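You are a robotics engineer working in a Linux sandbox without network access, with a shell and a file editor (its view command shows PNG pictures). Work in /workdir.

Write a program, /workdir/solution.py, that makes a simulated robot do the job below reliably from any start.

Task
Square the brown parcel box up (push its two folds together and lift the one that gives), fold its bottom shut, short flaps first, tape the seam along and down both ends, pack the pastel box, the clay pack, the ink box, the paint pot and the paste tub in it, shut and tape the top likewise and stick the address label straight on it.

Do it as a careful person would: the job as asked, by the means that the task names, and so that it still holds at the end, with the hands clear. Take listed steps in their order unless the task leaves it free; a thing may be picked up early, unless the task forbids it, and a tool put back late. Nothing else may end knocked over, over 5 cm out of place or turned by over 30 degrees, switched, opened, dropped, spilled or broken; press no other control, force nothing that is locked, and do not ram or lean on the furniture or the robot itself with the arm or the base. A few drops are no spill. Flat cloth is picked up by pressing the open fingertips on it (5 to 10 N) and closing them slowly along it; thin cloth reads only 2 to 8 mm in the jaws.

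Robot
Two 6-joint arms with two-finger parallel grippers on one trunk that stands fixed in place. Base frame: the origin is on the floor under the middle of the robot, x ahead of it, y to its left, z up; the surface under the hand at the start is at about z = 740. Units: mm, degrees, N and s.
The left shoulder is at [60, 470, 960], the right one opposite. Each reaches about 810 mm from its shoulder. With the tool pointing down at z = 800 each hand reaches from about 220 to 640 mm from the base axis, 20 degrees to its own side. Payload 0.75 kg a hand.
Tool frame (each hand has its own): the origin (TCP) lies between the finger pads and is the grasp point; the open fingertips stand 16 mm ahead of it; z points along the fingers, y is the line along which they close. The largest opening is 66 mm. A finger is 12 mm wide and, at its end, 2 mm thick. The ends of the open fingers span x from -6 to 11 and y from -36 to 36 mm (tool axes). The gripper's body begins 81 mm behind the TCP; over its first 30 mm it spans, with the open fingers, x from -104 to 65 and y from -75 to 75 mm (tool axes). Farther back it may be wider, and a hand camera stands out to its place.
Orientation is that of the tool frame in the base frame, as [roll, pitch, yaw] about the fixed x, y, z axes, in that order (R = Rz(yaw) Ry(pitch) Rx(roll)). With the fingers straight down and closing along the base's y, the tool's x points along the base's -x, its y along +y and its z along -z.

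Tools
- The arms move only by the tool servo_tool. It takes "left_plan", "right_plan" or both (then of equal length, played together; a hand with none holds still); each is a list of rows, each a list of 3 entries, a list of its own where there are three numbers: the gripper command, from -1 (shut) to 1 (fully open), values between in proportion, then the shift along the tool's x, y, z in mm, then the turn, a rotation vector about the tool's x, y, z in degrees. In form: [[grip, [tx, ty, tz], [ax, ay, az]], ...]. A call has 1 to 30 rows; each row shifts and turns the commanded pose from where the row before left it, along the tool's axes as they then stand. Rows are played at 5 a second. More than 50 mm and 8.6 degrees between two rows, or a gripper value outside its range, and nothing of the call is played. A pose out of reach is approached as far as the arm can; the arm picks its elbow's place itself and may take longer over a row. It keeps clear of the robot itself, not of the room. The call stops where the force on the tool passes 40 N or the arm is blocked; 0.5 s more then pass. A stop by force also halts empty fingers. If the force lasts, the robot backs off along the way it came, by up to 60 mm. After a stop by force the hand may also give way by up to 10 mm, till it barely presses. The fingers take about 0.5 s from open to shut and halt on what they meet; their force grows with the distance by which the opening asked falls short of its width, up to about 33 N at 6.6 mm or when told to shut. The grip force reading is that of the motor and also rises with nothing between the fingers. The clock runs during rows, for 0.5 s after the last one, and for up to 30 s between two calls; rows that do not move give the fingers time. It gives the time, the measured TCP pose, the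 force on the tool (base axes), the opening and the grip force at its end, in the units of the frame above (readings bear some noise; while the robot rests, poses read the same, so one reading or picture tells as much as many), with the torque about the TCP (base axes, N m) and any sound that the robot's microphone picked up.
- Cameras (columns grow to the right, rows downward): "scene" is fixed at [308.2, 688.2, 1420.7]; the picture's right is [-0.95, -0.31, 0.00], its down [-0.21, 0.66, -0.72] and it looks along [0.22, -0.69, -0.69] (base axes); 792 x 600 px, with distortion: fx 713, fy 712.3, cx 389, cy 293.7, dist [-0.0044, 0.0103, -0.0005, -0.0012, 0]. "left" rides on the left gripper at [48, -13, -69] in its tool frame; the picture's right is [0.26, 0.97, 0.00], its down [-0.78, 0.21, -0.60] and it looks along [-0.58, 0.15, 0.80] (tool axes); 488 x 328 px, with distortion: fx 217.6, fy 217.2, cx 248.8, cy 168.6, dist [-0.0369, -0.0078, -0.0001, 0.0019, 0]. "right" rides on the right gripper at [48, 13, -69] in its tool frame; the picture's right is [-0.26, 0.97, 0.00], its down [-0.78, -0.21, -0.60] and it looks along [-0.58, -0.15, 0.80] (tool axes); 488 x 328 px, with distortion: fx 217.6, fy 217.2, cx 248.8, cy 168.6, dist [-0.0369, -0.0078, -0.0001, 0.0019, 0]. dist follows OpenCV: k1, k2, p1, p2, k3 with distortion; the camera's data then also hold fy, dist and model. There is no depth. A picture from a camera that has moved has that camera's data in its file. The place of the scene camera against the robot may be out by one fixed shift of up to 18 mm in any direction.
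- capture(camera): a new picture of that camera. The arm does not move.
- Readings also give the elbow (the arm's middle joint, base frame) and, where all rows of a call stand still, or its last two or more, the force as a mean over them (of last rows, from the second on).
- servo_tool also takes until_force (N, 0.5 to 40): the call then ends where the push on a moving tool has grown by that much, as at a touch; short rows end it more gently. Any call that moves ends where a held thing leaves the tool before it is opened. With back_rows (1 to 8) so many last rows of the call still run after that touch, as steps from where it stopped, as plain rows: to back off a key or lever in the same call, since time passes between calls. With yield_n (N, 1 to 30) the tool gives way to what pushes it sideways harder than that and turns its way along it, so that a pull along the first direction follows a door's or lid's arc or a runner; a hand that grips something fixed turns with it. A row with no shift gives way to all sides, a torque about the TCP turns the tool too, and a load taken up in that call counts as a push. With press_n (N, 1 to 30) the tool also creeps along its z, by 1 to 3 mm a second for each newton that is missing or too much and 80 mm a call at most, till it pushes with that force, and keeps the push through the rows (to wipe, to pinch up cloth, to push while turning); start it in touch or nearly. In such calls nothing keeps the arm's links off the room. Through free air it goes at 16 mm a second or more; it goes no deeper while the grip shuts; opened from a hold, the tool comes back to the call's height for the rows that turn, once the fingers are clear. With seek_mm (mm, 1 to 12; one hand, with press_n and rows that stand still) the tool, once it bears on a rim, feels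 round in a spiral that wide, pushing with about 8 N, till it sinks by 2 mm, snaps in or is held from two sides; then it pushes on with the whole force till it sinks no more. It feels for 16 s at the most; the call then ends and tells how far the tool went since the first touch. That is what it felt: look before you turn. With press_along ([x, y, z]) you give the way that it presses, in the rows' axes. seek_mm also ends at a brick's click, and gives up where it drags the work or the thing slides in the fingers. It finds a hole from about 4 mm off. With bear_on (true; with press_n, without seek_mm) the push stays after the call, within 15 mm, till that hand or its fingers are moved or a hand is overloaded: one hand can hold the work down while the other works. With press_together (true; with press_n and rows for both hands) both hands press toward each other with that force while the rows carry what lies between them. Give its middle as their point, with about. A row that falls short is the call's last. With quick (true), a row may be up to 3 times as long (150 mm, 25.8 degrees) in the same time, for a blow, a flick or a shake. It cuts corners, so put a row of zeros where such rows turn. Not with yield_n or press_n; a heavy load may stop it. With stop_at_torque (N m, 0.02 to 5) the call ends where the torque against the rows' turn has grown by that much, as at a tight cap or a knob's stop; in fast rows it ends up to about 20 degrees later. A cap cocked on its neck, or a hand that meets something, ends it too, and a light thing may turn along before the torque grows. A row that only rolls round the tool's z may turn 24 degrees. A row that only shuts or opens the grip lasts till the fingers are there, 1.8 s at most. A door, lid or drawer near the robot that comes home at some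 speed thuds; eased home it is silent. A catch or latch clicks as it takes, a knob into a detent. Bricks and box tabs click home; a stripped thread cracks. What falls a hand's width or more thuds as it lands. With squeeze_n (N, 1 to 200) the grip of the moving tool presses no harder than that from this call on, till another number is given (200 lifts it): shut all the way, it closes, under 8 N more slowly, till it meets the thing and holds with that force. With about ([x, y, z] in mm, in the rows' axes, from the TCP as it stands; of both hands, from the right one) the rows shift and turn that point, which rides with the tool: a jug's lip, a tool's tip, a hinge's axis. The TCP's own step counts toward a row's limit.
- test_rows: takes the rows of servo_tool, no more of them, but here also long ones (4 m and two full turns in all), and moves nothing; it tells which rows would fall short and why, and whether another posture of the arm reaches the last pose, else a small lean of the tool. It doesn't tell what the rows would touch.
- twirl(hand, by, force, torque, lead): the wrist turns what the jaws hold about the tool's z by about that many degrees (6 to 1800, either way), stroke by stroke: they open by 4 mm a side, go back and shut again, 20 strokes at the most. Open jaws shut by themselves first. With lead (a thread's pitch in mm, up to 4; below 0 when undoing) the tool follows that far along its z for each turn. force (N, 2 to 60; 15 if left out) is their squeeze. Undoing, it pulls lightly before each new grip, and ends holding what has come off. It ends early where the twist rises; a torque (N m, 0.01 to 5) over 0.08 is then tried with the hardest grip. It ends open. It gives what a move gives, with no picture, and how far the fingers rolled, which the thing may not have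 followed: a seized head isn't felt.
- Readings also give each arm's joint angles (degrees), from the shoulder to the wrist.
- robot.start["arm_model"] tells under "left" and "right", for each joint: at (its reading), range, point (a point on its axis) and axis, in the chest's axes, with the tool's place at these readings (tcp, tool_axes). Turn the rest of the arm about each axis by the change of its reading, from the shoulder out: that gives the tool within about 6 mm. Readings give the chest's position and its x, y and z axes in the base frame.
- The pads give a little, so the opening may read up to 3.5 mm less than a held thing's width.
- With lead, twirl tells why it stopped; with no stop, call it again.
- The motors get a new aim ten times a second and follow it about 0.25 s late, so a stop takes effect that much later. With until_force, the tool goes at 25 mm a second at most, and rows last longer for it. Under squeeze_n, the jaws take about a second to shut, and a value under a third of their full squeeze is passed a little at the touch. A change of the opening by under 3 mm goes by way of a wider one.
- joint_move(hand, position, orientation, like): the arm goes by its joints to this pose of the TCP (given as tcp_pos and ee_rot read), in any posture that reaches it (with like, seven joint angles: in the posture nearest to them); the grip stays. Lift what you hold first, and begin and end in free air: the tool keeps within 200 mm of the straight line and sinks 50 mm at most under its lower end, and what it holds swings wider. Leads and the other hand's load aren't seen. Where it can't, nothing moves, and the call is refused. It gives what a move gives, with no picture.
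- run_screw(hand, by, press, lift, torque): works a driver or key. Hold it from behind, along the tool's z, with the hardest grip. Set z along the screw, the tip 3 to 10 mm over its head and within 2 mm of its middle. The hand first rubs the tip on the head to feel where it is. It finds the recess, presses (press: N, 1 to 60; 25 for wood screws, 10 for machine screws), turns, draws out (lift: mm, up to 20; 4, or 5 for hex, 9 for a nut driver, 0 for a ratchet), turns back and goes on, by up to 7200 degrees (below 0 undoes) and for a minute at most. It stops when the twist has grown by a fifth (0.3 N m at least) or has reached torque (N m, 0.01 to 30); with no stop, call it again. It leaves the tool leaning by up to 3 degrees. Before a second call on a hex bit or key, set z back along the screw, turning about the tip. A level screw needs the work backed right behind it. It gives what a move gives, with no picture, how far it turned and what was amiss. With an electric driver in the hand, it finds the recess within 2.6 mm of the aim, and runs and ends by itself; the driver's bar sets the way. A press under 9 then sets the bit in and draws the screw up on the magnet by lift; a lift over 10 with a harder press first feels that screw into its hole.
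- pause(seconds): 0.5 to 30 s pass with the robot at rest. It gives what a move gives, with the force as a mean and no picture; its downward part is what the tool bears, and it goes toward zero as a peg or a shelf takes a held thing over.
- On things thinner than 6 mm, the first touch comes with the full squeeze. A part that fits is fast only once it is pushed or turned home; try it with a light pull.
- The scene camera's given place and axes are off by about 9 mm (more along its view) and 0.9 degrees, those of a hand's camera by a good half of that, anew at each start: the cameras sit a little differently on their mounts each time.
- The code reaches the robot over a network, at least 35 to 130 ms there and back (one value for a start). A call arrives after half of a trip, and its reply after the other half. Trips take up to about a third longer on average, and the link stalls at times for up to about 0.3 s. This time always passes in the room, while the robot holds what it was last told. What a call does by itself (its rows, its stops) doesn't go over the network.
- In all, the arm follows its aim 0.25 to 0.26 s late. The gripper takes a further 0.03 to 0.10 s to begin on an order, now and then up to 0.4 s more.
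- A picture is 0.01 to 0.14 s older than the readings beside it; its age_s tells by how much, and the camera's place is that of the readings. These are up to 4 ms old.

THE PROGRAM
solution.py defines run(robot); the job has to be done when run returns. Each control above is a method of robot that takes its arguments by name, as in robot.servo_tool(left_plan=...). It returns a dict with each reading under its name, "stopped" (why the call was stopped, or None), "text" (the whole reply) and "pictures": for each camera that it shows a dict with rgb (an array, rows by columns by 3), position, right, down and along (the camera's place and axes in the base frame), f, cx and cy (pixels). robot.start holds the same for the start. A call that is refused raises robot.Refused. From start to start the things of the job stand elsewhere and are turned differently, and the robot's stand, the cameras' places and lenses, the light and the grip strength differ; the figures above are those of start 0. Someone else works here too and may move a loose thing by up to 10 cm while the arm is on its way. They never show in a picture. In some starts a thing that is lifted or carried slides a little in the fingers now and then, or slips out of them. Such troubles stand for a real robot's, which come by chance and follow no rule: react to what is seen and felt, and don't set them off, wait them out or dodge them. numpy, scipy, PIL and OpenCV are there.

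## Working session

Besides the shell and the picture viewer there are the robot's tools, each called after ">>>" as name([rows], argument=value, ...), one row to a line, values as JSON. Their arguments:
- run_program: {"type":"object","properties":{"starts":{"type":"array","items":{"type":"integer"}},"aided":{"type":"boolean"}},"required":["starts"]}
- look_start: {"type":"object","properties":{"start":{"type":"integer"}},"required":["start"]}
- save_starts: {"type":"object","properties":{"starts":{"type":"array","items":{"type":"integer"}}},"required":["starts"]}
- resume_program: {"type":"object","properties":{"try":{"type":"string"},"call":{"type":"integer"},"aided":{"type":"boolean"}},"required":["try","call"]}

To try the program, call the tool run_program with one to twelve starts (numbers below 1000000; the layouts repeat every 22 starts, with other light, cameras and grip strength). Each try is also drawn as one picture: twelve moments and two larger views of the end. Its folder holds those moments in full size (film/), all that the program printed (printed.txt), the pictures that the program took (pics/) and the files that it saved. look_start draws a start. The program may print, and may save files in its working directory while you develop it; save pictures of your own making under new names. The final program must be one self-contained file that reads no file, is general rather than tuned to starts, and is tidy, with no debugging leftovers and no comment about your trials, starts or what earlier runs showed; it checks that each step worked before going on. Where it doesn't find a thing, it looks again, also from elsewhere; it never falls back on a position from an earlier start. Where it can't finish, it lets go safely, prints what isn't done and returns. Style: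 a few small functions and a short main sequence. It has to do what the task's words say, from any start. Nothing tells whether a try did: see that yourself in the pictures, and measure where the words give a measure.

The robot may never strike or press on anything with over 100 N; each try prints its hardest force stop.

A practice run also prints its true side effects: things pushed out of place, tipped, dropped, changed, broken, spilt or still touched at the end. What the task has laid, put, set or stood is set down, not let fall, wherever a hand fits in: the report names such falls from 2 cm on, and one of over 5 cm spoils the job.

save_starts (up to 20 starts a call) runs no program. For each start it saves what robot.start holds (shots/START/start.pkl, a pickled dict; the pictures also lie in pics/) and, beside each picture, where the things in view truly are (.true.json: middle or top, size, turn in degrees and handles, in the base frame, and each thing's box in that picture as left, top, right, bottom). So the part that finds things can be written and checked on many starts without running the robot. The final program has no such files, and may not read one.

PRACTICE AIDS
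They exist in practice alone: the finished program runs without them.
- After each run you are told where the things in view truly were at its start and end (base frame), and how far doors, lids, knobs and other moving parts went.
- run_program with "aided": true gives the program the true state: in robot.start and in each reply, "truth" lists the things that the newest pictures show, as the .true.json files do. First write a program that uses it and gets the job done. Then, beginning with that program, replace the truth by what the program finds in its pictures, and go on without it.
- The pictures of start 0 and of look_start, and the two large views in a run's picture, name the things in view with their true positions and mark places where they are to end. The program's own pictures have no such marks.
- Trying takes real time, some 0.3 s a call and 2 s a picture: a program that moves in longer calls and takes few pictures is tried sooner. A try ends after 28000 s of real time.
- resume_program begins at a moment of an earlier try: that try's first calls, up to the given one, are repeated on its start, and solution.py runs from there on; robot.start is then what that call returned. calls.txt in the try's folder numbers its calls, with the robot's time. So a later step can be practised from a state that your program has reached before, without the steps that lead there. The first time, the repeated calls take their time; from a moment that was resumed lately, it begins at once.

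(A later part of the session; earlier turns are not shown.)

```bash
cd /workdir; cat src/d_look.py src/e_box.py src/z_main.py; cat dev.py dry.py
```

```text
# ---------------------------------------------------------------- looking

class Worker(Arms):
    """The arms, the eyes and what is known of the job."""

    def __init__(self, robot):
        super().__init__(robot)
        self.box = self.angle = self.gun = None


def park(hand):
    return To(vec(320, -SIDE[hand] * 330, 1040), DOWN, OPEN)


def viewpoint(hand, eye, target, top):
    """The way point that puts the camera at eye, aimed at the target, with about this heading at the picture's top."""
    side = SIDE[hand]
    camera = frame(vec(-.58, -.15 * side, .8), x=vec(-.26 * side, .97, 0))
    for roll in sorted(range(-180, 180, 10), key=abs):
        R = frame(target - eye, y=-vec(cos(top), sin(top), 0)) @ Rz(roll) @ Rx(-10) @ camera.T
        p = eye - R @ vec(48, 13 * side, -69)
        if margin(hand, p, R) > 12:
            return To(p, R, OPEN)
    raise Trouble(f"the {hand} camera cannot look at {np.round(target)}")


def look(bot, target, **spots):
    """Pictures of the target from spots given as x, y, z from it and the heading at the picture's top."""
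    bot.go(**{hand: viewpoint(hand, target + spot[:3], target, spot[3]) for hand, spot in spots.items()})
    bot.rest()
    return [bot.eyes.snap(hand) for hand in spots]


def find(bot, name, model, guesses, doubt, target, rounds, agree=2):
    """Look from one round of spots after the other until enough pictures agree on where the thing is."""
    views = []
    for spots in rounds:
        views = look(bot, target, **spots) + views
        found = bot.eyes.locate(views, model, guesses, doubt, agree)
        if found is not None:
            return found
    raise Trouble(f"I cannot find the {name}")


def both(x, y, z, top):
    """A spot for the left camera and its mirror image for the right one."""
    return {"left": (x, y, z, top), "right": (x, -y, z, -top)}


FROM_ABOVE = (both(-30, 150, 330, -20), both(-110, 190, 290, -90), both(30, 140, 290, -50))
FROM_BESIDE = (both(-70, 220, 240, -70), both(10, 210, 260, -90), both(-120, 170, 260, -55))


def find_flat_box(bot, target):
    guesses = [(target[0], target[1] + y, yaw) for y in (20, 110) for yaw in range(-42, 43, 12)]
    bot.box = Place(*find(bot, "flat box", FLAT_BOX, guesses, (35, 35, 5), target, FROM_ABOVE))


def find_tube(bot, model, angles):
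    """Look again for the opened box, which should lie or stand about where it was left."""
    target, rounds = (bot.box(0, -60, 40), FROM_ABOVE) if model is LYING_BOX else (bot.box(0, 0, 160), FROM_BESIDE)
    guesses = [(*bot.box.pose, angle) for angle in angles]
    *pose, bot.angle = find(bot, "opened box", model, guesses, (16, 16, 5, 4), target, rounds)
    bot.box = Place(*pose)


def find_gun(bot):
    target = vec(500, -400, 770) if bot.gun is None else bot.gun(0, 0, 30)
    rounds = [{"right": spot} for spot in ((-40, 0, 290, 0), (-100, 60, 300, -30), (-20, -60, 280, 40))]

    def guesses(view):
        return [(*(hub - Rz(yaw)[:2, :2] @ (37, 10)), yaw)
                for hub in view.blobs("red", TABLE + 56, target, 230) for yaw in range(-45, 46, 15)]
    bot.gun = Place(*find(bot, "tape gun", GUN, guesses, (10, 10, 6), target, rounds, 1))


def survey(bot):
    """find the box and the tape gun"""
    unlearnt = [hand for hand in HANDS if not bot.eyes.learn_mount(hand)]
    bot.go(left=park("left"), right=park("right"))
    find_gun(bot)
    target = vec(455, -100, TABLE)
    views = []
    for spots in FROM_ABOVE[1:]:
        views += look(bot, target, **spots)
        unlearnt = [hand for hand in unlearnt if not bot.eyes.learn_mount(hand)]
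    find_flat_box(bot, target)
    for view in views:
        bot.eyes.fit(view, FLAT_BOX)
    bot.box = Place(*bot.eyes.state[36:])


# ---------------------------------------------------------------- opening the box

def corner(p, R, grip=None, push=None, side=1):
    """The way point that puts a corner of the shut fingertips at p."""
    return tip(p - 6 * side * R[:, 0], R, grip, push)


def make_room(bot):
    """slide the flat box to where both hands can work on it"""
    gun = bot.gun.pose
    goal = vec(min(450, gun[0] - 45), np.clip(gun[1] + 385, -25, max(5, bot.box.pose[1]) + 10), 0)

    def fingertips(place, z, push=NONE):
        return {"left": tip(place(-60, 80, z), place.lean(-12, 18, 90), SHUT, push),
                "right": tip(place(-20, -200, z), place.lean(0, -8, 90), SHUT, push)}
    for _ in range(3):
        box = bot.box
        if box.near(goal, 14, 5):
            return
        bot.go(**fingertips(box, 130))
        bot.move(**fingertips(box, 25))
        bot.move(step=8, **fingertips(box, 3, -6 * Z))
        path = [fingertips(Place(*pose), 3, -6 * Z) for pose in np.linspace(box.pose, goal, 5)[1:]]
        bot.move(step=10, swing=3, **{hand: [ways[hand] for ways in path] for hand in HANDS})
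        bot.settle(*HANDS)
        bot.move(step=10, **fingertips(Place(*goal), 30))
        bot.move(**fingertips(Place(*goal), 130))
        find_flat_box(bot, Place(*goal)(0, -80, 0))
    if not bot.box.near(goal, 30, 10):
        raise Trouble("the flat box does not slide")


def crack_open(bot):
    """Push the two folds together and lift the right one, which is the one that gives."""
    box, u = bot.box, -8
    left, right = box.lean(0, 10, 90), box.lean(0, -24, 90)
    bot.go(left=tip(box(u, 130, 130), left, SHUT), right=corner(box(u, -290, 130), right, SHUT))
    bot.move(left=tip(box(u, 127, 20), left), right=corner(box(u, -290, 20), right))
    bot.settle(*HANDS)
    bot.move(step=4, left=tip(box(u, 127, -8), left), right=corner(box(u, -290, -4), right))
    low = box.local(bot.fingertip("right") + 6 * right[:, 0])[2] + 2.5
    bot.move(right=corner(box(u, -290, low + 2), right))
    bot.move(step=3, right=corner(box(u, -275, low), right))
    bot.settle("right")
    for angle, force in ((2, 7), (6, 11), (11, 10), (18, 6), (28, 3), (40, 1.5), (52, 1), (62, 1)):
        fold = box(u, -115 - 160 * cos(angle), low + 160 * (sin(angle) - sin(2)))
        bot.move(step=6, right=corner(fold, right, push=force * box.v), left=To(push=(1 - force) * box.v - force / 2 * Z))
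    bot.move(step=12, right=[corner(box(u, -248, 113), right, push=NONE), corner(box(u, -290, 120), right)], left=To(push=NONE))
    bot.move(left=tip(box(u, 150, 150), left), right=corner(box(u, -290, 200), right))


def bend_over(bot):
    """Pin the lower wall by its flap and swing the other walls past upright, to break the creases in."""
    box, u = bot.box, -8
    left, right = box.R @ Rz(-22) @ Ry(-48) @ DOWN, box.lean(0, -24, 90)

    def wall(angle, force=0):
        v, z = (-115 - 160 * cos(angle), 160 * sin(angle) - 17) if angle <= 80 else (
            -110 - 140 * cos(angle) - 3.4 * sin(angle), 3.4 + 140 * sin(angle) - 3.4 * cos(angle))
        return corner(box(u, v, z), right, push=force * box.v, side=-1)
    bot.go(left=corner(box(-150, -30, 160), left, SHUT), right=corner(box(u, -290, 160), right, SHUT, side=-1))
    bot.move(left=corner(box(-145, -55, 20), left), right=corner(box(u, -282, 20), right, side=-1))
    bot.settle(*HANDS)
    bot.move(step=6, left=[corner(box(-115, -60, 9), left), corner(box(-113, -60, -6), left, push=-3 * Z)])
    bot.move(step=6, right=wall(13, 4))
    bot.move(step=10, right=[wall(*at) for at in ((25, 3), (40, 2), (60, 1.5), (80, 1), (100, 1), (112, 1), (124, 1))])
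    bot.move(step=15, right=[wall(95), wall(60)])
    bot.move(step=20, right=corner(box(u, -260, 220), right, side=-1),
             left=[corner(box(-116, -60, 15), left, push=NONE), corner(box(-165, -40, 60), left), corner(box(-170, 20, 220), left)])


def flap_grip(middle, Q, angle, hand, bend, grip=None, back=0):
    """A hand's grip on its long bottom flap, the box turned by Q from lying and the hand tilted outward by bend."""
    side = SIDE[hand]
    along, z = (-80, X) if hand == "left" else (0, Rz(10) @ X)
    hinge = middle + Q @ vec(-46, -side * 80 * cos(angle), side * (80 * sin(angle) + 1.7))
    T = Q @ Ry(side * bend)
    return To(hinge + T @ (vec(-54, along, 0) - back * z), T @ frame(z, y=-Z), grip)


def pinch_flap(bot, hand):
    bot.grip(hand, SHUT)
    if not 1.2 < bot.width(hand) < 8:
        raise Trouble(f"the {hand} hand missed the flap")


def stand_up(bot):
    """Lift the lying box by its upper bottom flap and stand it on its top flaps."""
    box, angle = bot.box, bot.angle
    middle, place = box(*lying_middle(angle)), Place(425, -50, 0)

    def hold(middle, Q=box.R, bend=20, **how):
        return flap_grip(middle, Q, angle, "right", bend, **how)
    bot.go(left=park("left"), right=hold(middle + 50 * Z, grip=OPEN, back=55))
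    bot.move(right=hold(middle - 20 * Z, back=55))
    bot.move(step=12, right=hold(middle - 18 * Z))
    bot.move(step=5, right=hold(middle - 8 * Z))
    pinch_flap(bot, "right")
    bot.move(right=hold(middle + vec(-10, 0, 50)))
    swing = rotvec(box.R.T @ ON_END)
    bot.move(swing=4, right=[hold(place(*at), box.R @ turn(swing * share))
                             for share, at in ((1 / 3, (35, -10, 185)), (2 / 3, (15, -10, 190)), (1, (5, 0, 160)))])
    bot.move(step=5, right=hold(place(0, 0, 118), ON_END, 4))
    bot.grip("right", .6)
    bot.move(right=hold(place(0, 0, 126), ON_END, 4, back=80))
    bot.box = Place(410, -42, 0)


def shear(bot):
    """Take the box by both long bottom flaps, shear it well past square and set it down at the work place."""
    def hold(place, z, angle, hands=HANDS, **how):
        return {hand: flap_grip(place(0, 0, z), place.R @ ON_END, angle, hand, 6, **how) for hand in hands}
    box, angle, air = bot.box, bot.angle, Place(400, -20, 0)
    bot.go(**hold(box, 126, angle, grip=.6, back=90))
    bot.settle(*HANDS)
    bot.move(step=12, **hold(box, 121, angle))
    for hand in HANDS:
        pinch_flap(bot, hand)
    bot.move(step=15, **hold(box, 150, angle))
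    path = [hold(air, 150, at) for at in (*np.linspace(angle, 148, 7), *np.linspace(148, 92, 6))]
    bot.move(step=15, **{hand: [ways[hand] for ways in path] for hand in HANDS})
    bot.grip("left", .6)
    bot.move(left=[hold(air, 150, 92, back=75)["left"], To(vec(320, 200, 1050))])
    bot.box = Place(412, -55, -38)
    bot.move(swing=4, **hold(bot.box, 146, 90, ["right"]))
    bot.move(step=8, **hold(bot.box, 116, 90, ["right"]))
    bot.grip("right", .6)
    bot.move(**hold(bot.box, 146, 90, ["right"], back=60))


def open_box(bot):
    """square the box up"""
    for _ in range(3):
        crack_open(bot)
        find_tube(bot, LYING_BOX, (3, 13, 25))
        if bot.angle > 7:
            break
    else:
        raise Trouble("neither fold gives")


def open_box2(bot):
    """square the box up"""
    for _ in range(3):
        bend_over(bot)
        find_tube(bot, LYING_BOX, (15, 35, 48, 58, 68))
        if bot.angle > 40:
            break
    else:
        raise Trouble("the box falls flat again")


def stand(bot):
    """stand the box on end"""
    stand_up(bot)
    find_tube(bot, STANDING_BOX, (60, 70, 80))


def square(bot):
    """shear"""
    shear(bot)
    find_tube(bot, STANDING_BOX, (75, 85))


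STEPS = (survey, make_room, open_box, open_box2, stand, square)
"""Development harness: logging against the truth, collision warnings, snapshots, watchdog."""
import sys,glob,pickle,signal,time,re,copy,os,traceback,builtins,warnings,types
warnings.simplefilter('ignore')
import numpy as np,cv2
cv2.setNumThreads(1)
import ctypes
if not os.environ.get('NOMALLOC'): _c=ctypes.CDLL('libc.so.6');_c.mallopt(-3,1<<25);_c.mallopt(-1,1<<27)
np.set_printoptions(precision=1,suppress=True,linewidth=220)
SRC=''.join(open(f).read() for f in sorted(glob.glob('/workdir/src/*.py')))
import linecache
linecache.cache['build']=(len(SRC),None,SRC.splitlines(True),'build')
B=types.ModuleType('build');sys.modules['build']=B;exec(compile(SRC,'build','exec'),B.__dict__)
vec,Z=B.vec,B.Z
LOG=[None]
def log(*a):
    s=re.sub(r'\[ +','[',re.sub(r'  +',' ',' '.join(map(str,a)))).replace(',','')
    if LOG[0]: LOG[0].write(s+'\n');LOG[0].flush()
    elif 'WARN' in s or 'EXC' in s: builtins.print(s)
def I(v): return np.round(v).astype(int)
def where():
    f=sys._getframe(2);o=[]
    while f:
        if f.f_code.co_filename=='build' and 'self' not in f.f_code.co_varnames and not f.f_code.co_name.startswith('<'): o.append(f'{f.f_code.co_name}:{f.f_lineno-f.f_code.co_firstlineno}')
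        f=f.f_back
    return o[0] if o else '?'
def balls(h,p,R,g):
    q=B.inverse(h,p,R);el,w=B.links(h,q)[:2];o=16.5*(g+1);s=B.SIDE[h]
    A=[(0,k*(o+d),z,r) for k in(-1,1) for d,z,r in((1,10,6),(3,-4,9),(6,-20,14),(9,-42,22))]
    A+=[(0,y,-85,21) for y in(-60,-30,0,30,60)]+[(48,13*s,-69,16),(-10,0,-115,28),(-50,0,-118,22),(-82,0,-115,29),(0,0,-150,32),(0,0,-200,32)]
    A=np.array(A,float);P=np.c_[p+A[:,:3]@R.T,A[:,3]]
    return np.r_[P,[[*(w+(el-w)*t),30] for t in np.arange(.12,1.01,.11)]],q
def gap(A,C): return (np.linalg.norm(A[:,None,:3]-C[None,:,:3],axis=2)-A[:,None,3]-C[None,:,3]).min()
class Proxy:
    def __init__(s,robot,n=0): s.r,s.n,s.T,s.new,s.start,s.pic,s.k=robot,n,{},{},robot.start,None,0;s.Refused=robot.Refused;s.note(robot.start)
    def note(s,r):
        s.new={t['name'].replace('brown parcel ',''):t for t in r.get('truth',[])};s.T.update(s.new)
        for l in r.get('text','').split('\n'):
            if 'heard' in l: log(f'  #{s.n}',l)
    def __getattr__(s,k):
        def call(**kw):
            r=getattr(s.r,k)(**kw);s.n+=1;s.note(r)
            if k=='capture': s.pic=r['pictures'][kw['camera']]
            return r
        return call
    def state(s):
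        T=s.new;o=''
        if 'box' in T: b=T['box'];o+=f' | box{I(b["centre"])} y{b["yaw"]:.0f} t{b["tilt"]}'
        for k,t in sorted(T.items()):
            if k.startswith('box ') and 'now' in t and k!='box back wall' and abs(t['now'])>2.5 and not(k=='box right wall' and 'box left wall' in T): o+=' '+''.join(w[0] for w in k.split()[1:3])+f'{t["now"]:.0f}'
        return o
class Dry:
    class Refused(Exception): pass
    def __init__(s,n): s.start={k:v for k,v in pickle.load(open(f'/workdir/shots/{n}/start.pkl','rb')).items()};s.bot=None;s.rows=0
    def reply(s):
        r=dict(s.start,stopped=None,text='')
        for h,a in s.bot.arm.items():
            r[h+'_tcp_pos']=list(a.aim.p);r[h+'_ee_rot']=list(B.Rotation.from_matrix(a.aim.R).as_euler('xyz',degrees=True));r[h+'_width']=max(3,33*(a.aim.grip+1))
        return r
    def servo_tool(s,**k): s.rows+=max(map(len,k.values()))+2.5;return s.reply()
    def pause(s,**k): return s.reply()
    def capture(s,camera): return s.start
OBST={'h':None}
play0=B.Arms.play
def play(self,points):
    w=where();worst={};now={h:self.aim(h) for h in B.HANDS};last={};free=sys._getframe(2).f_code.co_name=='go'
    for k in range(len(next(iter(points.values())))):
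        now.update({h:p[k] for h,p in points.items()});A={h:balls(h,t.p,B.within_reach(h,t.p,t.R),t.grip) for h,t in now.items()};c={'arms':gap(A['left'][0],A['right'][0])-12}
        for h in points:
            P,q=A[h];m=np.minimum(q-B.LOWEST,B.HIGHEST-q);c[f'{h} J{m.argmin()+1}']=m.min()-2;c[h+' table']=(P[8:,2]-P[8:,3]).min()-743;c[h+' reach']=B.REACH+3-B.stretch(h,now[h].p,now[h].R)
            if h in last: c[h+' fast']=22-np.abs(q-last[h]).max()
            last[h]=q;N=P[P[:,0]-P[:,3]<175]
            if len(N): c[h+' stand']=(N[:,2]-N[:,3]).min()-840
            if free and OBST['h'] and self.box is not None:
                c[h+' box']=(np.linalg.norm(np.maximum(np.abs(self.box.local(P[:,:3]))-(114,84,OBST['h']),0),axis=1)-P[:,3]).min()-10
        for key,v in c.items():
            if v<worst.get(key,(0,))[0]: worst[key]=(v,k)
    if worst: log(f'  WARN {w}',{k:(round(float(v[0])),v[1]) for k,v in worst.items()})
    try: play0(self,points)
    finally:
        o=f'#{self.robot.n} {w} t{self.reply["clock"]:.0f}'
        for h in points: o+=f' {h[0]}:{I(self.fingertip(h))} e{I(self.pose(h)[0]-self.aim(h).p)} F{I(self.reply[h+"_contact_force"])} w{self.width(h):.0f}'
        log(o+self.robot.state())
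    for hook in HOOKS: hook(self,w)
HOOKS=[]
B.Arms.play=play
def over(v,model,x,col=(0,255,0),im=None):
    im=v.rgb.copy() if im is None else im;G=model.groups(*x[:-6]);W=B.outline(v,G,x[-6:])
    if len(W):
        for a,b in np.clip(v.pixels(W@v.local(np.vstack(G),x[-6:])),-2000,2000): cv2.line(im,tuple((a*16).astype(int)),tuple(((a*3+b*2)*3.2).astype(int)),col,1,cv2.LINE_AA,4)
    return im
def name_of(m): return next((k for k,v in vars(B).items() if v is m),None) or next((g.name.split()[0] for g in B.GOODS if g.model is m),m.colour or 'model')
def truth_of(name,T):
    try:
        if name in('FLAT_BOX','LYING_BOX'): b=T['box'];return vec(*b['centre'][:2],b['yaw']+90,*([wall(T)]*(name!='FLAT_BOX')))
        if name=='GUN': b=T['red tape gun'];return vec(*b['centre'][:2],b['yaw'])
        if name=='LABEL': b=T['address label'];return vec(*b['centre'][:2],b['yaw']+90)
        for g in B.GOODS:
            if g.name.startswith(name): return vec(*T[g.name]['centre'][:2],T[g.name]['yaw'])
        b=T['box'];yaw=(b['yaw']+128)%180-128;a=wall(T);S=B.Rz(yaw);k=1 if (vec(*b['centre'])-vec(*T['box inside']['top']))@S[:,1]>0 else -1
        c=vec(*b['centre'])-k*S@vec(81.7*B.cos(a),81.7*B.sin(a),0);return vec(*c[:2],yaw,a)
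    except Exception as e: return None
def wall(T): return T['box left wall']['now'] if 'box left wall' in T else T['box right wall']['now'] if 'box right wall' in T else 180-T['box back wall']['now']
snap0,fit0=B.Eyes.snap,B.Eyes.fit
def snap(self,camera,cover=True):
    v=snap0(self,camera,cover);r=self.arms.robot;v.n=r.n;v.T={**r.T};v.fresh=dict(r.new)
    if LOG[0]:
        pic=dict(r.pic);pic['rgb']=cv2.imencode('.jpg',np.asarray(pic['rgb'])[:,:,::-1],[cv2.IMWRITE_JPEG_QUALITY,97,cv2.IMWRITE_JPEG_SAMPLING_FACTOR,cv2.IMWRITE_JPEG_SAMPLING_FACTOR_444])[1]
        pickle.dump(dict(cam=camera,pic=pic,r={k:x for k,x in self.arms.reply.items() if k!='pictures'},T=v.T,state=self.state,cov=self.cov,where=where(),box=self.arms.box),open(f'ov/{r.n:03d}.pkl','wb'))
    return v
def fit(self,view,model,guesses=None,doubt=None,least=12):
    t0=time.time();self.last=None;x=fit0(self,view,model,guesses,doubt,least);m=self.last;name=name_of(model);t=truth_of(name,view.T)
    if m is None: log(f'  fit {name} #{view.n} no guess');return x
    k=len(m.x)-6;e=None if t is None or not k else B.wrap(m.x[:k][:len(t)]-t[:k])
    log(f'  fit {name} #{view.n} {view.camera} {"ok" if x is not None else "NO"} q{m.quality:.2f} n{m.seen} s{m.score:.0f} x{m.x[:k]} err{e} {time.time()-t0:.1f}s')
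    cv2.imwrite(f'ov/{view.n:03d}_{name}.jpg',over(view,model,m.x,(0,255,0) if x is not None else(255,0,255))[:,:,::-1]);return x
def make(upto=None,resume=None,limit=1800,extra=None):
    def run(robot):
        def alarm(*a): raise SystemError('watchdog')
        signal.signal(signal.SIGALRM,alarm);signal.alarm(limit);t0=time.time()
        dry=isinstance(robot,Dry)
        if not dry: LOG[0]=open('log.txt','w');os.makedirs('ov',exist_ok=True);B.Eyes.snap,B.Eyes.fit=snap,fit
        proxy=Proxy(robot);names=[s.__name__ for s in B.STEPS];first=0
        if resume and not dry:
            proxy.n,proxy.T,state=pickle.load(open(f'/workdir/runs/{resume[0]}/{resume[1]}.pkl','rb'));bot=B.Worker(proxy);eyes=state.pop('eyes');bot.__dict__.update(state);bot.eyes.state,bot.eyes.cov=eyes;first=names.index(resume[1])
        else: bot=B.Worker(proxy)
        if dry: robot.bot=bot
        step=None
        try:
            for step in B.STEPS[first:names.index(upto)+1 if upto else None]:
                log(f'== {step.__name__} #{proxy.n} real {time.time()-t0:.0f}')
                OBST['h']=HEIGHTS.get(step.__name__)
                if not dry: pickle.dump((proxy.n,proxy.T,{**{k:v for k,v in vars(bot).items() if k not in('robot','eyes','reply')},'reply':{k:v for k,v in bot.reply.items() if k!='pictures'},'eyes':(bot.eyes.state,bot.eyes.cov)}),open(f'{step.__name__}.pkl','wb'))
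                step(bot)
            if extra: extra(bot)
            builtins.print('DONE',f'{time.time()-t0:.0f}s');log('== done',bot.eyes.state[:12],bot.eyes.state[15:27])
        except Exception as e:
            tb=[f'{x.name}:{x.lineno}' for x in traceback.extract_tb(e.__traceback__)[1:]]
            log('EXC',repr(e)[:200],tb);dry or builtins.print('EXC',step and step.__name__,repr(e)[:120])
            if not dry and not isinstance(e,SystemError): proxy.capture(camera='scene')
        signal.alarm(0)
    return run
HEIGHTS={'square':252,'fold_bottom':252,'tape_bottom':176,'turn_over':176,'pack':172,'fold_top':172,'tape_top':95,'label':95}
import sys;sys.path.insert(0,'/workdir')
from dev import *
L=pickle.load(open('/workdir/layouts.pkl','rb'))
for n in map(int,sys.argv[1:] or [11]):
    T={k.replace('brown parcel ',''):t for k,t in L[n%22].items()};t=T['box inside'];flat=vec(*(vec(*t['top'])+B.Rz(t['yaw']+90)@vec(40,0,0))[:2],t['yaw']+90);seen=[0]
    def locate(self,views,model,guesses,doubt,agree=2):
        name=name_of(model);bot=self.arms
        if name=='FLAT_BOX': x=flat if bot.box is None else vec(guesses[0][0],guesses[0][1]+60,0)
        elif name=='GUN': x=vec(496,flat[1]-365,0) if bot.gun is None else bot.gun.pose
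        elif name=='LABEL' or any(g.model is model for g in B.GOODS): x=truth_of(name,T)
        else: G=guesses(views[0]) if callable(guesses) else guesses;x=vec(*G[len(G)//2+(len(G)==5)])
        self.state=np.append(self.state[:36],x);return x
    B.Eyes.locate=locate;B.Eyes.fit=lambda s,*a,**k:s.state[36:];B.Eyes.learn_mount=lambda s,h:True
    if hasattr(B,'hold_of_gun'): B.hold_of_gun=lambda *a:None
    r=Dry(n);print('--',n);make(limit=200)(r);print('sim s',r.rows/5)
```

```bash
cd /workdir; wc common.py; cat common.py
```

```text
  295   714 18185 common.py
from lib1 import *
def boxframe(b,default=(425,-25,823,-90)):
    t=b.truth().get('box inside') or b.mem['T']['box inside'] if b.robot.real else dict(top=default[:3],yaw=default[3])
    B=Rz(t['yaw']+90);O=V(*t['top'][:2],740)+B@V(40,0,0)
    return B,(lambda x,y,z:O+B@V(x,y,z))
def flapgrips(C,Q,th,splay=0,p=26,x=-98,s=12,g=None):
    out={}
    S=Q@Rx(90-th)
    for h,k in(('left',1),('right',-1)):
        T=S@Rz(-k*splay)
        out[h]=W(V(*C)+Q@V(0,k*110,0)+S@V(-42,k*1.7,s)+T@V(x+42,0,0),T@Ry(p-90)@DOWN,g)
    return out
def path(f,a,b,n):
    ws=[f(*[u+(v-u)*k/n for u,v in zip(a,b)]) for k in range(1,n+1)]
    return {h:[w[h] for w in ws] for h in ws[0]}
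def ang(b,k='left wall'):
    T=b.truth()
    if k=='left wall':
        for n,f in(('left wall',0),('right wall',0),('back wall',1)):
            if 'box '+n in T: return 180-T['box '+n]['now'] if f else T['box '+n]['now']
    return T.get('box '+k,{}).get('now')
def backgrip(C,Q,th,yaw,bend,roll,x=-100,y=-45,back=0,g=None):
    """C tube centre, Q lying->world"""
    T=Q@Ry(bend);H=V(*C)+Q@V(-46,-80*cosd(th),80*sind(th)+1.7)
    z=V(cosd(yaw),sind(yaw),0)
    return W(H+T@(V(x+46,y,0)-back*z),T@frame(z,y=roll*Z),g)
def slerp(A,B,t): return A@rv(logd(A.T@B)*t)
def longgrip(C,Q,th,side,y,bend,yaw=0,roll=-1,x=-100,back=0,g=None):
    """side +1 back flap, -1 front flap; bend outward"""
    T=Q@Ry(side*bend);H=V(*C)+Q@V(-46,-side*80*cosd(th),side*(80*sind(th)+1.7))
    z=V(cosd(yaw),sind(yaw),0)
    return W(H+T@(V(x+46,y,0)-back*z),T@frame(z,y=roll*Z),g)
def gunaxes(be=38): return np.array([[-cosd(be),0,sind(be)],[0,1,0],[-sind(be),0,-cosd(be)]]).T
def gun(p,lean,yaw=0,be=38,RO=V(192,-31,0)):
    G=gunaxes(be);Rg=Rz(yaw)@Ry(-lean)@np.array([-Z,X,-Y]).T
    return np.array(p,float)-Rg@RO,Rg@G.T
def tand(a): return math.tan(math.radians(a))
def lean(S,lu,lv,bracket):
    """tool leaning toward +u,+v by lu,lv; bracket toward heading (deg from u)"""
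    return S@frame([-tand(lu),-tand(lv),-1],x=-V(cosd(bracket),sind(bracket),0))
def tip(p,R,g=None,F=None): return W(np.asarray(p,float)-16*R[:,2],R,g,F)
def standing(b,default=(420,-60,-38)):
    if not b.robot.real: S=Rz(default[2]);O=V(*default[:2],740)
    else:
        b.truth();T=b.mem['T'];c=V(*T['box']['centre']);n=V(*T['box inside']['top']);a=T['box']['yaw']
        S=Rz((a+128)%180-128);k=np.sign((c-n)@S[:,1]);th=ang(b) or 90
        O=c-k*S[:,1]*81.7-k*S[:,0]*80*cosd(th)*(1 if n[2]>c[2] else -1);O[2]=740
    b.mem['box']=(S,O,V(114,84,b.mem.get('H',252)))
    return S,(lambda u,v,z:O+S@V(u,v,z))
def pad(p,R,out,g,F=None):
    """outer pad's tip at p; out = outward direction"""
    return W(np.asarray(p,float)-16*R[:,2]-np.sign(R[:,1]@out)*16.5*(g+1)*R[:,1],R,g,F)
def flapgrip(S,P,h,a,u=-80,r=58,pitch=50,back=0,g=None,F=None):
    """left hand on the near corner of the +v long flap folded by a; h hinge height"""
    T=S@Rx(a);z=V(sind(pitch),0,-cosd(pitch))
    return W(P(u,80,h)+T@(V(0,1.7,r)-back*z),T@frame(z,x=-Z),g,F)
def flapgrip(S,P,h,a,k=1,u=-82,r=60,pitch=50,back=0,g=None,F=None):
    T=S@Rx(k*a);z=V(sind(pitch),0,-cosd(pitch))
    return W(P(u,80*k,h)+T@(V(0,1.7*k,r)-back*z),T@frame(z,x=-Z),g,F)
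def flapgrip(S,P,h,a,k=1,u=-82,r=60,pitch=50,back=0,g=None,F=None,roll=-1):
    T=S@Rx(k*a);z=V(sind(pitch),0,-cosd(pitch))
    return W(P(u,80*k,h)+T@(V(0,1.7*k,r)-back*z),T@frame(z,x=roll*Z),g,F)

def gunaxes(be=47): return np.array([[cosd(be),0,sind(be)],[0,-1,0],[sind(be),0,-cosd(be)]]).T
def gun(p,lean,yaw=0,be=47,RO=V(198,-29,10)):
    G=gunaxes(be);Rg=Rz(yaw)@Ry(-lean)@np.array([-Z,X,-Y]).T
    return np.array(p,float)-Rg@RO,Rg@G.T
def safe(f):
    def run(robot):
        try: f(robot)
        except Exception as e:
            import traceback;print('EXC',repr(e)[:200],[(x.name,x.lineno) for x in traceback.extract_tb(e.__traceback__)[1:]])
    return run
def pinch(C,S,a,pitch,off=0,F=0):
    RL=S@frame([0,-cosd(pitch),-sind(pitch)],x=Z)@Rz(a);RR=Rz(-8)@frame([0,cosd(35),-sind(35)],x=Z);v=S[:,1];up=.5*Z*(F>0)
    return dict(left=tip(C+v*(83.4+off+6*sind(pitch)),RL,1,up-F*v),right=tip(C-v*(83.4+off+3),RR,-1,up+F*v))
def reachable(h,p,R,most=597):
    ax=unit(np.cross(Z,(SH[h]-p)*[1,1,0]))
    for a in range(0,40):
        S=rv(ax*a)@R
        if reach(h,p,S)<=most: break
    return S
def flap_point(half,H,a,r,off=0):
    """distance from the middle and height of a point on a flap's outer face"""
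    return half-r*sind(a)+(3.4+off)*cosd(a),H+r*cosd(a)+(3.4+off)*sind(a)-7
def fold_short(b,S,P,H,most=112,skew=12):
    u_,v_=S[:,0],S[:,1]
    RL=lean(S,-49,-8,-12);RR=lean(S,22,-22,90)
    def short(a,r=56,off=0,F=0):
        u,z=flap_point(110,H-4,a,r,off)
        return dict(left=tip(P(-u,-skew*.7,z),RL,-1,S@V(cosd(a),.15*skew/40,-sind(a))*F),right=tip(P(u,skew*.3,z),RR,-1,S@V(-cosd(a),-.15*skew/40,-sind(a))*F))
    b.go(left=tip(P(-160,-10,H+135),RL,-1),right=tip(P(138,0,H+110),RR,-1))
    b.move(**short(0,off=18));b.show('at')
    for a,F in((0,0),(12,3.5),(35,3.5),(60,3.5),(85,3.5),(most,3.5)): b.move(**short(a,F=F),step=8);b.show(a)
    b.move(right=[short(85,F=2)['right'],short(60)['right'],tip(P(60,-12,H+75),RR)],left=short(103,46,F=3.5)['left']);b.pic();b.show('short')
def fold_long(b,S,P,H):
    u_,v_=S[:,0],S[:,1]
    RH=lean(S,0,-3,90);RR=lean(S,30,-32,0);RL=lean(S,-35,-5,0)
    b.move(right=tip(P(16,-12,H+60),RH,1));b.settle('right');b.pic('right')
    b.move(right=[tip(P(15,-12,H+35),RH),tip(P(8,-12,H+15),RH,F=-2*Z),tip(P(4,-12,H-8),RH,F=-3*Z),tip(P(1,-12,H-28),RH,F=-5*Z)],step=8);b.pic('right');b.show('two')
    G=lambda a,**k:flapgrip(S,P,H-5,a,**k)
    b.move(left=[W(b.aim('left')[0]+S@V(-45,0,45),F=0*Z),W(b.aim('left')[0]+S@V(-90,0,70))]);b.pic('right');b.show('left out')
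    b.move(left=G(0,back=70,g=.6));b.move(left=G(0));b.grip('left',-1);b.move(left=G(0,F=-5*Z));b.show('grip')
    for a in (25,58): b.move(left=G(a,F=-7*Z-v_*2),turn=4);b.show(a)
    RL=lean(S,-25,15,0);RR=lean(S,15,-35,90)
    def long(a,r=58,off=0,F=0,u=10):
        v,z=flap_point(80,H,a,r,off)
        return dict(left=pad(P(-40,v,z),RL,v_,.5,S@V(0,-cosd(a),-sind(a))*F),right=tip(P(u,-v,z),RR,-1,S@V(0,cosd(a),-sind(a))*F))
    b.move(right=[tip(P(0,-15,H+15),RH,F=0*Z),tip(P(10,-20,H+105),RH)]);b.show('right out')
    b.move(left=G(62,F=-9*Z),right=tip(P(10,-110,H+105),RR,-1));b.move(right=long(0,off=18)['right']);b.show('at')
    for a,F in((0,0),(12,4),(35,4.5),(60,4.5),(80,4.5)): b.move(right=long(a,F=F)['right'],left=W(F=-9*Z-v_*F*cosd(a)*.7),step=8);b.show(a)
    b.move(right=long(92,F=8,u=45)['right'],step=8);b.show(92)
    b.move(left=G(52,F=0*Z));b.grip('left',-.5);b.move(left=G(42,back=50));b.show('left out')
    b.move(left=W(P(-150,60,H+120)));b.move(left=pad(P(-50,75,H+100),RL,v_,.5));b.move(left=long(30,off=15)['left']);b.show('at')
    for a,F in((35,0),(55,3),(75,4.5),(92,6)): b.move(left=long(a,F=F)['left'],step=8);b.show(a)
    b.move(left=tip(P(-40,0,H-4),lean(S,-25,0,0),F=-10*Z));b.show('across')
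    b.move(right=tip(P(50,-60,H+70),RR,F=0*Z));b.pic();b.show('held');b.pic('left')
def flapgrip(S,P,h,a,k=1,u=-91,r=54,pitch=68,back=0,g=None,F=None,roll=-1):
    T=S@Rx(k*a);z=V(sind(pitch),0,-cosd(pitch))
    return W(P(u,80*k,h)+T@(V(0,1.7*k,r)-back*z),T@frame(z,x=roll*Z),g,F)
def upright(b,default):
    if not b.robot.real: S=Rz(default[2]);O=V(*default[:2],740)
    else:
        b.truth();t=b.mem['T']['box'];S=Rz(t['yaw']);O=V(*t['centre'][:2],740)-81.7*S[:,1]
    b.mem['box']=(S,O,V(114,84,b.mem.get('H',172)))
    return S,(lambda u,v,z:O+S@V(u,v,z))
def shift(b,S,P,x,y,psi,F=6):
    C=P(0,0,55);S2=Rz(psi);D=V(x,y,795)
    b.go(**pinch(C+V(0,0,130),S,180,40,off=50))
    b.move(**pinch(C,S,180,40,off=15));b.move(**pinch(C,S,180,40),step=5);b.move(**pinch(C,S,180,40,F=F))
    b.move(**pinch(D,S2,180,40,F=F),step=10);b.settle('left','right',n=1);b.move(**pinch(D,S2,180,40,off=25),step=8);b.move(**pinch(D+190*Z,S2,180,40,off=50));b.pic();b.show('shifted')
def gun_grip(b):
    t=b.mem['T'].get('red tape gun') or dict(centre=[512,-384,769],yaw=1)
    Q=Rz(t['yaw']-1);return V(*t['centre'][:2],764)+Q@V(-46,-13,0),Q
def take_gun(b):
    p,Q=b.mem['gun']=gun_grip(b);RG=Q@gunaxes(5).T;A=b.A['right']
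    b.go(right=W(p+V(-30,0,200),Q@gunaxes(20).T,1))
    b.move(right=W(p+Q@V(-10,0,86),RG));b.settle('right');b.pic('right')
    b.move(right=W(p),step=12);b.settle('right');b.grip('right',-1);b.show('grip','r')
    b.move(right=[W(p+Q@V(120*(1-cosd(a)),0,200*sind(a))) for a in(15,30,45,60,70)],step=15)
    b.move(right=W(p+256*Z));b.move(right=W(p+256*Z,Q@gunaxes(25).T))
    G=gunaxes();A.at=G@V(198,-29,10);A.load=(2.2,G@V(90,10,0));b.pic();b.pic('right');b.show('gun','r')
def return_gun(b):
    p,Q=b.mem['gun'];A=b.A['right']
    b.move(right=W(p+256*Z,Q@gunaxes(47).T));b.move(right=W(p+136*Z,Q@gunaxes(30).T));b.move(right=W(p+66*Z))
    A.load=(0,0*Z);A.at=0*Z
    b.move(right=W(p+3*Z),step=8);b.grip('right',1);b.move(right=[W(p+Q@V(-30,0,66)),W(p+Q@V(-50,0,136))]);b.pic();b.show('returned','r');print(b.truth().get('red tape gun'))
def tape(b,S,P,H,first,l0,last):
    u_=S[:,0];psi=math.degrees(math.atan2(u_[1],u_[0]));A=b.A['right'];h=H+4
    def tg(tag):
        b.show(tag,'r');t=b.truth().get('red tape gun');O=P(0,0,0);p,R=b.pose('right')
        print('    roller read',(p+R@A.at-O)@S,'tilt',t and t['tilt'],'T',b.r['right_wrist_torque'])
    g=lambda u,z,l,F=None,v=8:W(*gun(P(u,v,h+z),l,psi),None,F)
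    b.go(right=W(*gun(P(170,-50,h+70),-8,psi)));b.move(right=g(145,30,0));b.pic();b.pic('left');tg('near')
    b.move(right=g(145,-first,l0),step=15);b.move(right=g(126,-first,l0),step=6)
    b.move(right=g(125,-first,l0,-4.5*u_),left=W(F=-12*Z+2*u_));b.pic();tg('wall')
    b.move(right=[g(125,-16,l0),g(124,9,-10,-1*u_),g(120,14,-10,0*Z),g(103,14,-10)],step=5);tg('over');b.move(right=[g(103,0,-10),g(103,0,-10,-12*Z),g(70,0,-5)],step=5);tg('12')
    b.move(right=[g(70,0,-5,-9*Z),g(40,0,0)],step=5);b.pic('left');tg('9')
    RL=lean(S,-10,40,-100)
    b.move(left=W(P(-60,0,h+54),F=0*Z))
    b.move(left=tip(P(-30,50,h+39),RL,0));b.move(left=tip(P(-30,48,h-8),RL,F=-10*Z),step=10)
    b.move(right=[g(40,0,0,-12*Z),g(-30,0,0)],step=6);tg('mid');b.move(right=g(-98,0,0),step=6);b.pic();tg('end')
    b.move(right=[g(-98,0,0,0*Z),g(-104,10,0),g(-112,8,50)],step=5,turn=4);tg('turned')
    b.move(right=[g(-130,-4,52,v=0),g(-130,-31,56,v=0)],step=5);tg('round')
    b.move(right=g(-125,-31,56,4.5*u_,0),left=W(F=-10*Z-2*u_));tg('wall')
    b.move(right=g(-125,-last,56,v=0),step=4);b.pic();tg('down')
    for l in (50,44,38,32,26):
        r=b.move(right=g(-125,-last-1,l,3*u_,0),turn=3)
        if 'snap' in r['text']: break
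    tg(l)
    b.move(right=g(-140,-last-3,l,0*Z),left=W(F=-10*Z),step=6);b.move(right=g(-150,-last+10,20),left=[W(F=0*Z),W(P(-30,110,h+54))]);b.move(right=g(-150,30,0,v=-40),left=W(V(330,280,1000)));b.pic()
    b.move(right=g(0,60,0,v=-150));b.pic();tg('free')
def camframe(h):
    s=1 if h=='right' else -1
    return V(48,13*s,-69),frame([-.58,-.15*s,.8],x=[-.26*s,.97,0])
def look(h,eye,target,up=0):
    """tool pose that puts the camera at eye, the target `up` degrees above the picture's middle"""
    c,K=camframe(h);best=None
    for a in range(0,360,10):
        R=frame(np.asarray(target,float)-eye,x=unit(np.cross(Z,np.asarray(target,float)-eye+1e-3*X)))@Rz(a)@Rx(-up)@K.T;p=eye-R@c
        q=ik(h,p,R)
        if q is None: continue
        m=min(604-reach(h,p,R),np.minimum(q-LO,HI-q).min(),q[4]-8,30)-abs(q[5])/100
        if best is None or m>best[0]: best=(m,p,R)
    return W(*best[1:],1)
def tape(b,S,P,H,first,l0,last,push=5.5):
    u_=S[:,0];psi=math.degrees(math.atan2(u_[1],u_[0]));A=b.A['right'];h=H+4;O=P(0,0,h);be=47;RO=V(198,-29,10)
    def rd(): p,R=b.pose('right');return (p+R@gunaxes(be)@RO-O)@S
    def tg(tag):
        t=b.truth().get('red tape gun');bx=b.truth().get('box',{})
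        print(f'#{b.n}',tag,'roller',rd().round(),'tilt',t and t['tilt'],'w',b.r['right_width'],'box',bx.get('centre'),bx.get('yaw'))
    g=lambda u,z,l,F=None,v=0:W(*gun(P(u,v,h+z),l,psi,be,RO),None,F)
    b.go(right=W(*gun(P(170,-50,h+70),-8,psi)));b.move(right=g(150,40,0));b.pic();tg('near')
    def measure():
        t=b.truth()['red tape gun'];a=t['tilt']-90;return (V(*t['centre'])-O)@S+V(-14,152*sind(a),-152),a
    for i in range(2*b.robot.real):
        m,a=measure();print('   measured',m,a);be+=a;p,R=b.pose('right');e=(O+S@m-p)@R@gunaxes(be)
        d=Rx(0)@e;L=np.hypot(d[0],d[2]);RO=V(L,-29,RO[2]+(m[1]-rd()[1] if i else 0)*0)
        RO=V(e[0],-29,e[2]);A.at=gunaxes(be)@RO;print('   RO',e,be)
        b.move(right=g(150,25,0));b.pic();b.pic('left');tg('near')
    b.move(right=g(150,-first,l0),step=15);b.move(right=g(128,-first,l0),step=6)
    b.move(right=g(125,-first,l0,-push*u_),left=W(F=-12*Z+3*u_));b.pic();tg('wall')
    b.move(right=g(125,-26,l0),step=4);tg('up');wall=rd()[0]
    for z in range(-22,30,4):
        b.move(right=g(125,z,l0));tg(z)
        if rd()[0]<wall-8: break
    b.pic();b.pic('left');u,_,z0=rd();z0-=3
    b.move(right=g(u-3,z0,l0,-8*Z-1*u_),left=W(F=-12*Z));tg('on top')
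    b.move(right=g(65,z0,5,-12*Z),step=5);b.pic();b.pic('left');tg('65')
    b.move(right=g(35,z0,8,-10*Z),step=5);b.pic();b.pic('left');tg('35')
    RL=lean(S,-10,40,-100)
    b.move(left=W(P(-60,0,h+54),F=0*Z))
    b.move(left=tip(P(-30,50,h+39),RL,0));b.move(left=tip(P(-30,48,h-8),RL,F=-10*Z),step=10)
    b.move(right=g(-80,z0,12,-10*Z),step=6);b.pic();tg('mid');top=rd()[2]
    for u in range(-88,-170,-7):
        b.move(right=g(u,z0,14,-7*Z));tg(u);assert not b.last['stopped']
        if rd()[2]<top-5: break
    b.pic();b.pic('left');e=rd()[0]
    b.move(right=[g(e-3,top-3,14,0*Z),g(e-10,top,52)],step=5,turn=4);b.pic();tg('turned')
    b.move(right=g(e-12,top-25,56,v=0),step=5);b.pic();tg('round')
    b.move(right=g(e-5,top-25,56,5*u_,0),left=W(F=-10*Z-2*u_));b.pic();tg('wall')
    b.move(right=g(e-5,top-last,56,v=0),step=4);b.pic();tg('down')
    for l in (50,44,38,32,26):
        r=b.move(right=g(e-5,top-last-1,l,3*u_,0),turn=3)
        if 'snap' in r['text']: break
    tg(l)
    b.move(right=g(-145,top-last,l,0*Z),left=W(F=-10*Z),step=6);b.move(right=g(-155,top-last+10,20),left=[W(F=0*Z),W(P(-30,110,h+54))]);b.move(right=g(-155,40,0,v=-40),left=W(V(330,280,1000)));b.pic()
    b.move(right=g(0,70,0,v=-150));b.pic();tg('free')
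def tape(b,S,P,H,l0=-6):
    u_=S[:,0];psi=math.degrees(math.atan2(u_[1],u_[0]));A=b.A['right'];h=H+4;O=P(0,0,h);be=47;RO=V(198,-29,10);off=np.zeros(3);said=['']
    def rd(): p,R=b.pose('right');return (p+R@gunaxes(be)@RO-O)@S
    def tg(tag):
        t=b.truth().get('red tape gun');bx=b.truth().get('box',{})
        print(f'#{b.n}',tag,'roller',rd().round(),'true',t and measure()[0].round(),'off',off.round(),'tilt',t and t['tilt'],'w',b.r['right_width'],'box',bx.get('centre'),bx.get('yaw'))
    g=lambda u,z,l,F=None,v=0:W(*gun(O+S@(V(u,v,z)+off),l,psi,be,RO),None,F)
    def measure():
        t=b.truth()['red tape gun'];a=t['tilt']-90;return (V(*t['centre'])-O)@S+V(-50,150*sind(a),-150),a
    def roll(u,z,l,n=None,F=0,step=6,**k):
        """n: index of the pressed axis"""
        t=V(u,0,z);f=np.zeros(3)
        if n is not None: off[n]=0;t[n]=rd()[n];f[n]=F
        r=b.move(right=g(t[0],t[2],l,S@f),step=step,**k);said[0]+=r['text'];assert not r['stopped']
        e=t-rd()
        if n is not None: e[n]=0
        off[:]=np.clip(off+.6*e*V(.5,1,1),-20,20);return rd()
    b.go(right=W(*gun(P(170,-50,h+70),-8,psi)));b.move(right=g(140,30,0));b.pic();tg('near')
    for i in range(2*b.robot.real):
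        m,a=measure();be+=a;p,R=b.pose('right');e=(O+S@m-p)@R@gunaxes(be)
        RO=V(e[0],-29,e[2]);A.at=gunaxes(be)@RO;print('   RO',e,be)
        roll(140,22,0);b.pic();b.pic('left');tg('near')
    roll(140,-46,l0,step=15);roll(125,-46,l0);roll(105,-46,l0,left=W(F=-12*Z+2*u_));tg('at')
    for i in range(2): roll(0,-46,l0,0,-3.5);tg('wall')
    b.pic()
    for z in (-34,-22): roll(0,z,l0,0,-3.5,step=4);tg('up')
    wall=rd()[0];off[0]=0
    for z in range(-12,30,4):
        b.move(right=g(wall-24,z,l0,0*Z));tg(z)
        if rd()[0]<wall-12: break
    b.pic();b.pic('left');u,_,z0=rd();u=min(u,wall-24)
    b.move(right=g(u,z0-12,l0,0*Z),left=W(F=-12*Z),step=4);tg('landed')
    for t,l in((0,l0),(.3,-3),(.65,1),(1,3)): roll(u+(42-u)*t,0,l,2,-7);tg('top')
    b.pic();b.pic('left')
    RL=lean(S,-10,40,-100)
    b.move(left=W(P(-60,0,h+54),F=0*Z))
    b.move(left=tip(P(-30,50,h+39),RL,0));b.move(left=tip(P(-30,48,h-8),RL,F=-10*Z),step=10)
    for u in (10,-20,-50,-80): roll(u,0,8,2,-7);tg('top')
    b.pic();top=rd()[2]
    for u in range(-88,-150,-8):
        b.move(right=g(u,top,12));tg(u)
        if rd()[2]<top-5: break
    b.pic();e=rd()[0];off[:]=0
    b.move(right=[g(e-3,top-8,12,0*Z),g(e-8,top-8,52)],step=5,turn=4);b.pic();tg('turned')
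    roll(e-8,top-26,56);roll(e-8,top-26,56);b.pic();tg('round')
    roll(e+10,top-26,56,left=W(F=-10*Z-2*u_));tg('at')
    for z in (26,26,38,50): roll(0,top-z,56,0,3.5,step=4);tg('wall')
    b.pic()
    for l in (50,44,38,32,26):
        said[0]='';roll(0,top-50,l,0,3,turn=3);tg(l)
        if 'snap' in said[0]: break
    e=rd()[0];off[:]=0
    b.move(right=g(e-20,top-50,l,0*Z),left=W(F=-10*Z),step=6);b.move(right=g(-155,-35,20),left=[W(F=0*Z),W(P(-30,110,h+54))]);b.move(right=g(-155,40,0,v=-40),left=W(V(330,280,1000)));b.pic()
    b.move(right=g(0,70,0,v=-150));b.pic();tg('free')
def return_gun(b):
    p,Q=b.mem['gun'];A=b.A['right'];p=p+Q@V(-8,0,0)
    b.go(right=W(p+Q@V(20,0,240),Q@gunaxes(15).T));b.move(right=W(p+Q@V(30,0,135)));b.pic()
    A.load=(0,0*Z);A.at=0*Z
    b.move(right=[W(p+Q@V(200*(1-cosd(a)),0,3+200*sind(a))) for a in(30,20,10,0)],step=10);b.show('down','r');b.grip('right',1);b.move(right=[W(p+Q@V(-15,0,66)),W(p+Q@V(-30,0,160))]);b.pic();b.show('returned','r');print(b.truth().get('red tape gun'))
def looks(h,eye,target,up=0):
    c,K=camframe(h);out=[];eye=np.asarray(eye,float);d=np.asarray(target,float)-eye
    for a in range(0,360,10):
        R=frame(d,x=unit(np.cross(Z,d+1e-3*X)))@Rz(a)@Rx(-up)@K.T;p=eye-R@c;q=ik(h,p,R)
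        if q is None: continue
        m=min(604-reach(h,p,R),np.minimum(q-LO,HI-q).min(),q[4]-8,30)
        if m>10: out.append((m,p,R,q))
    return out
```

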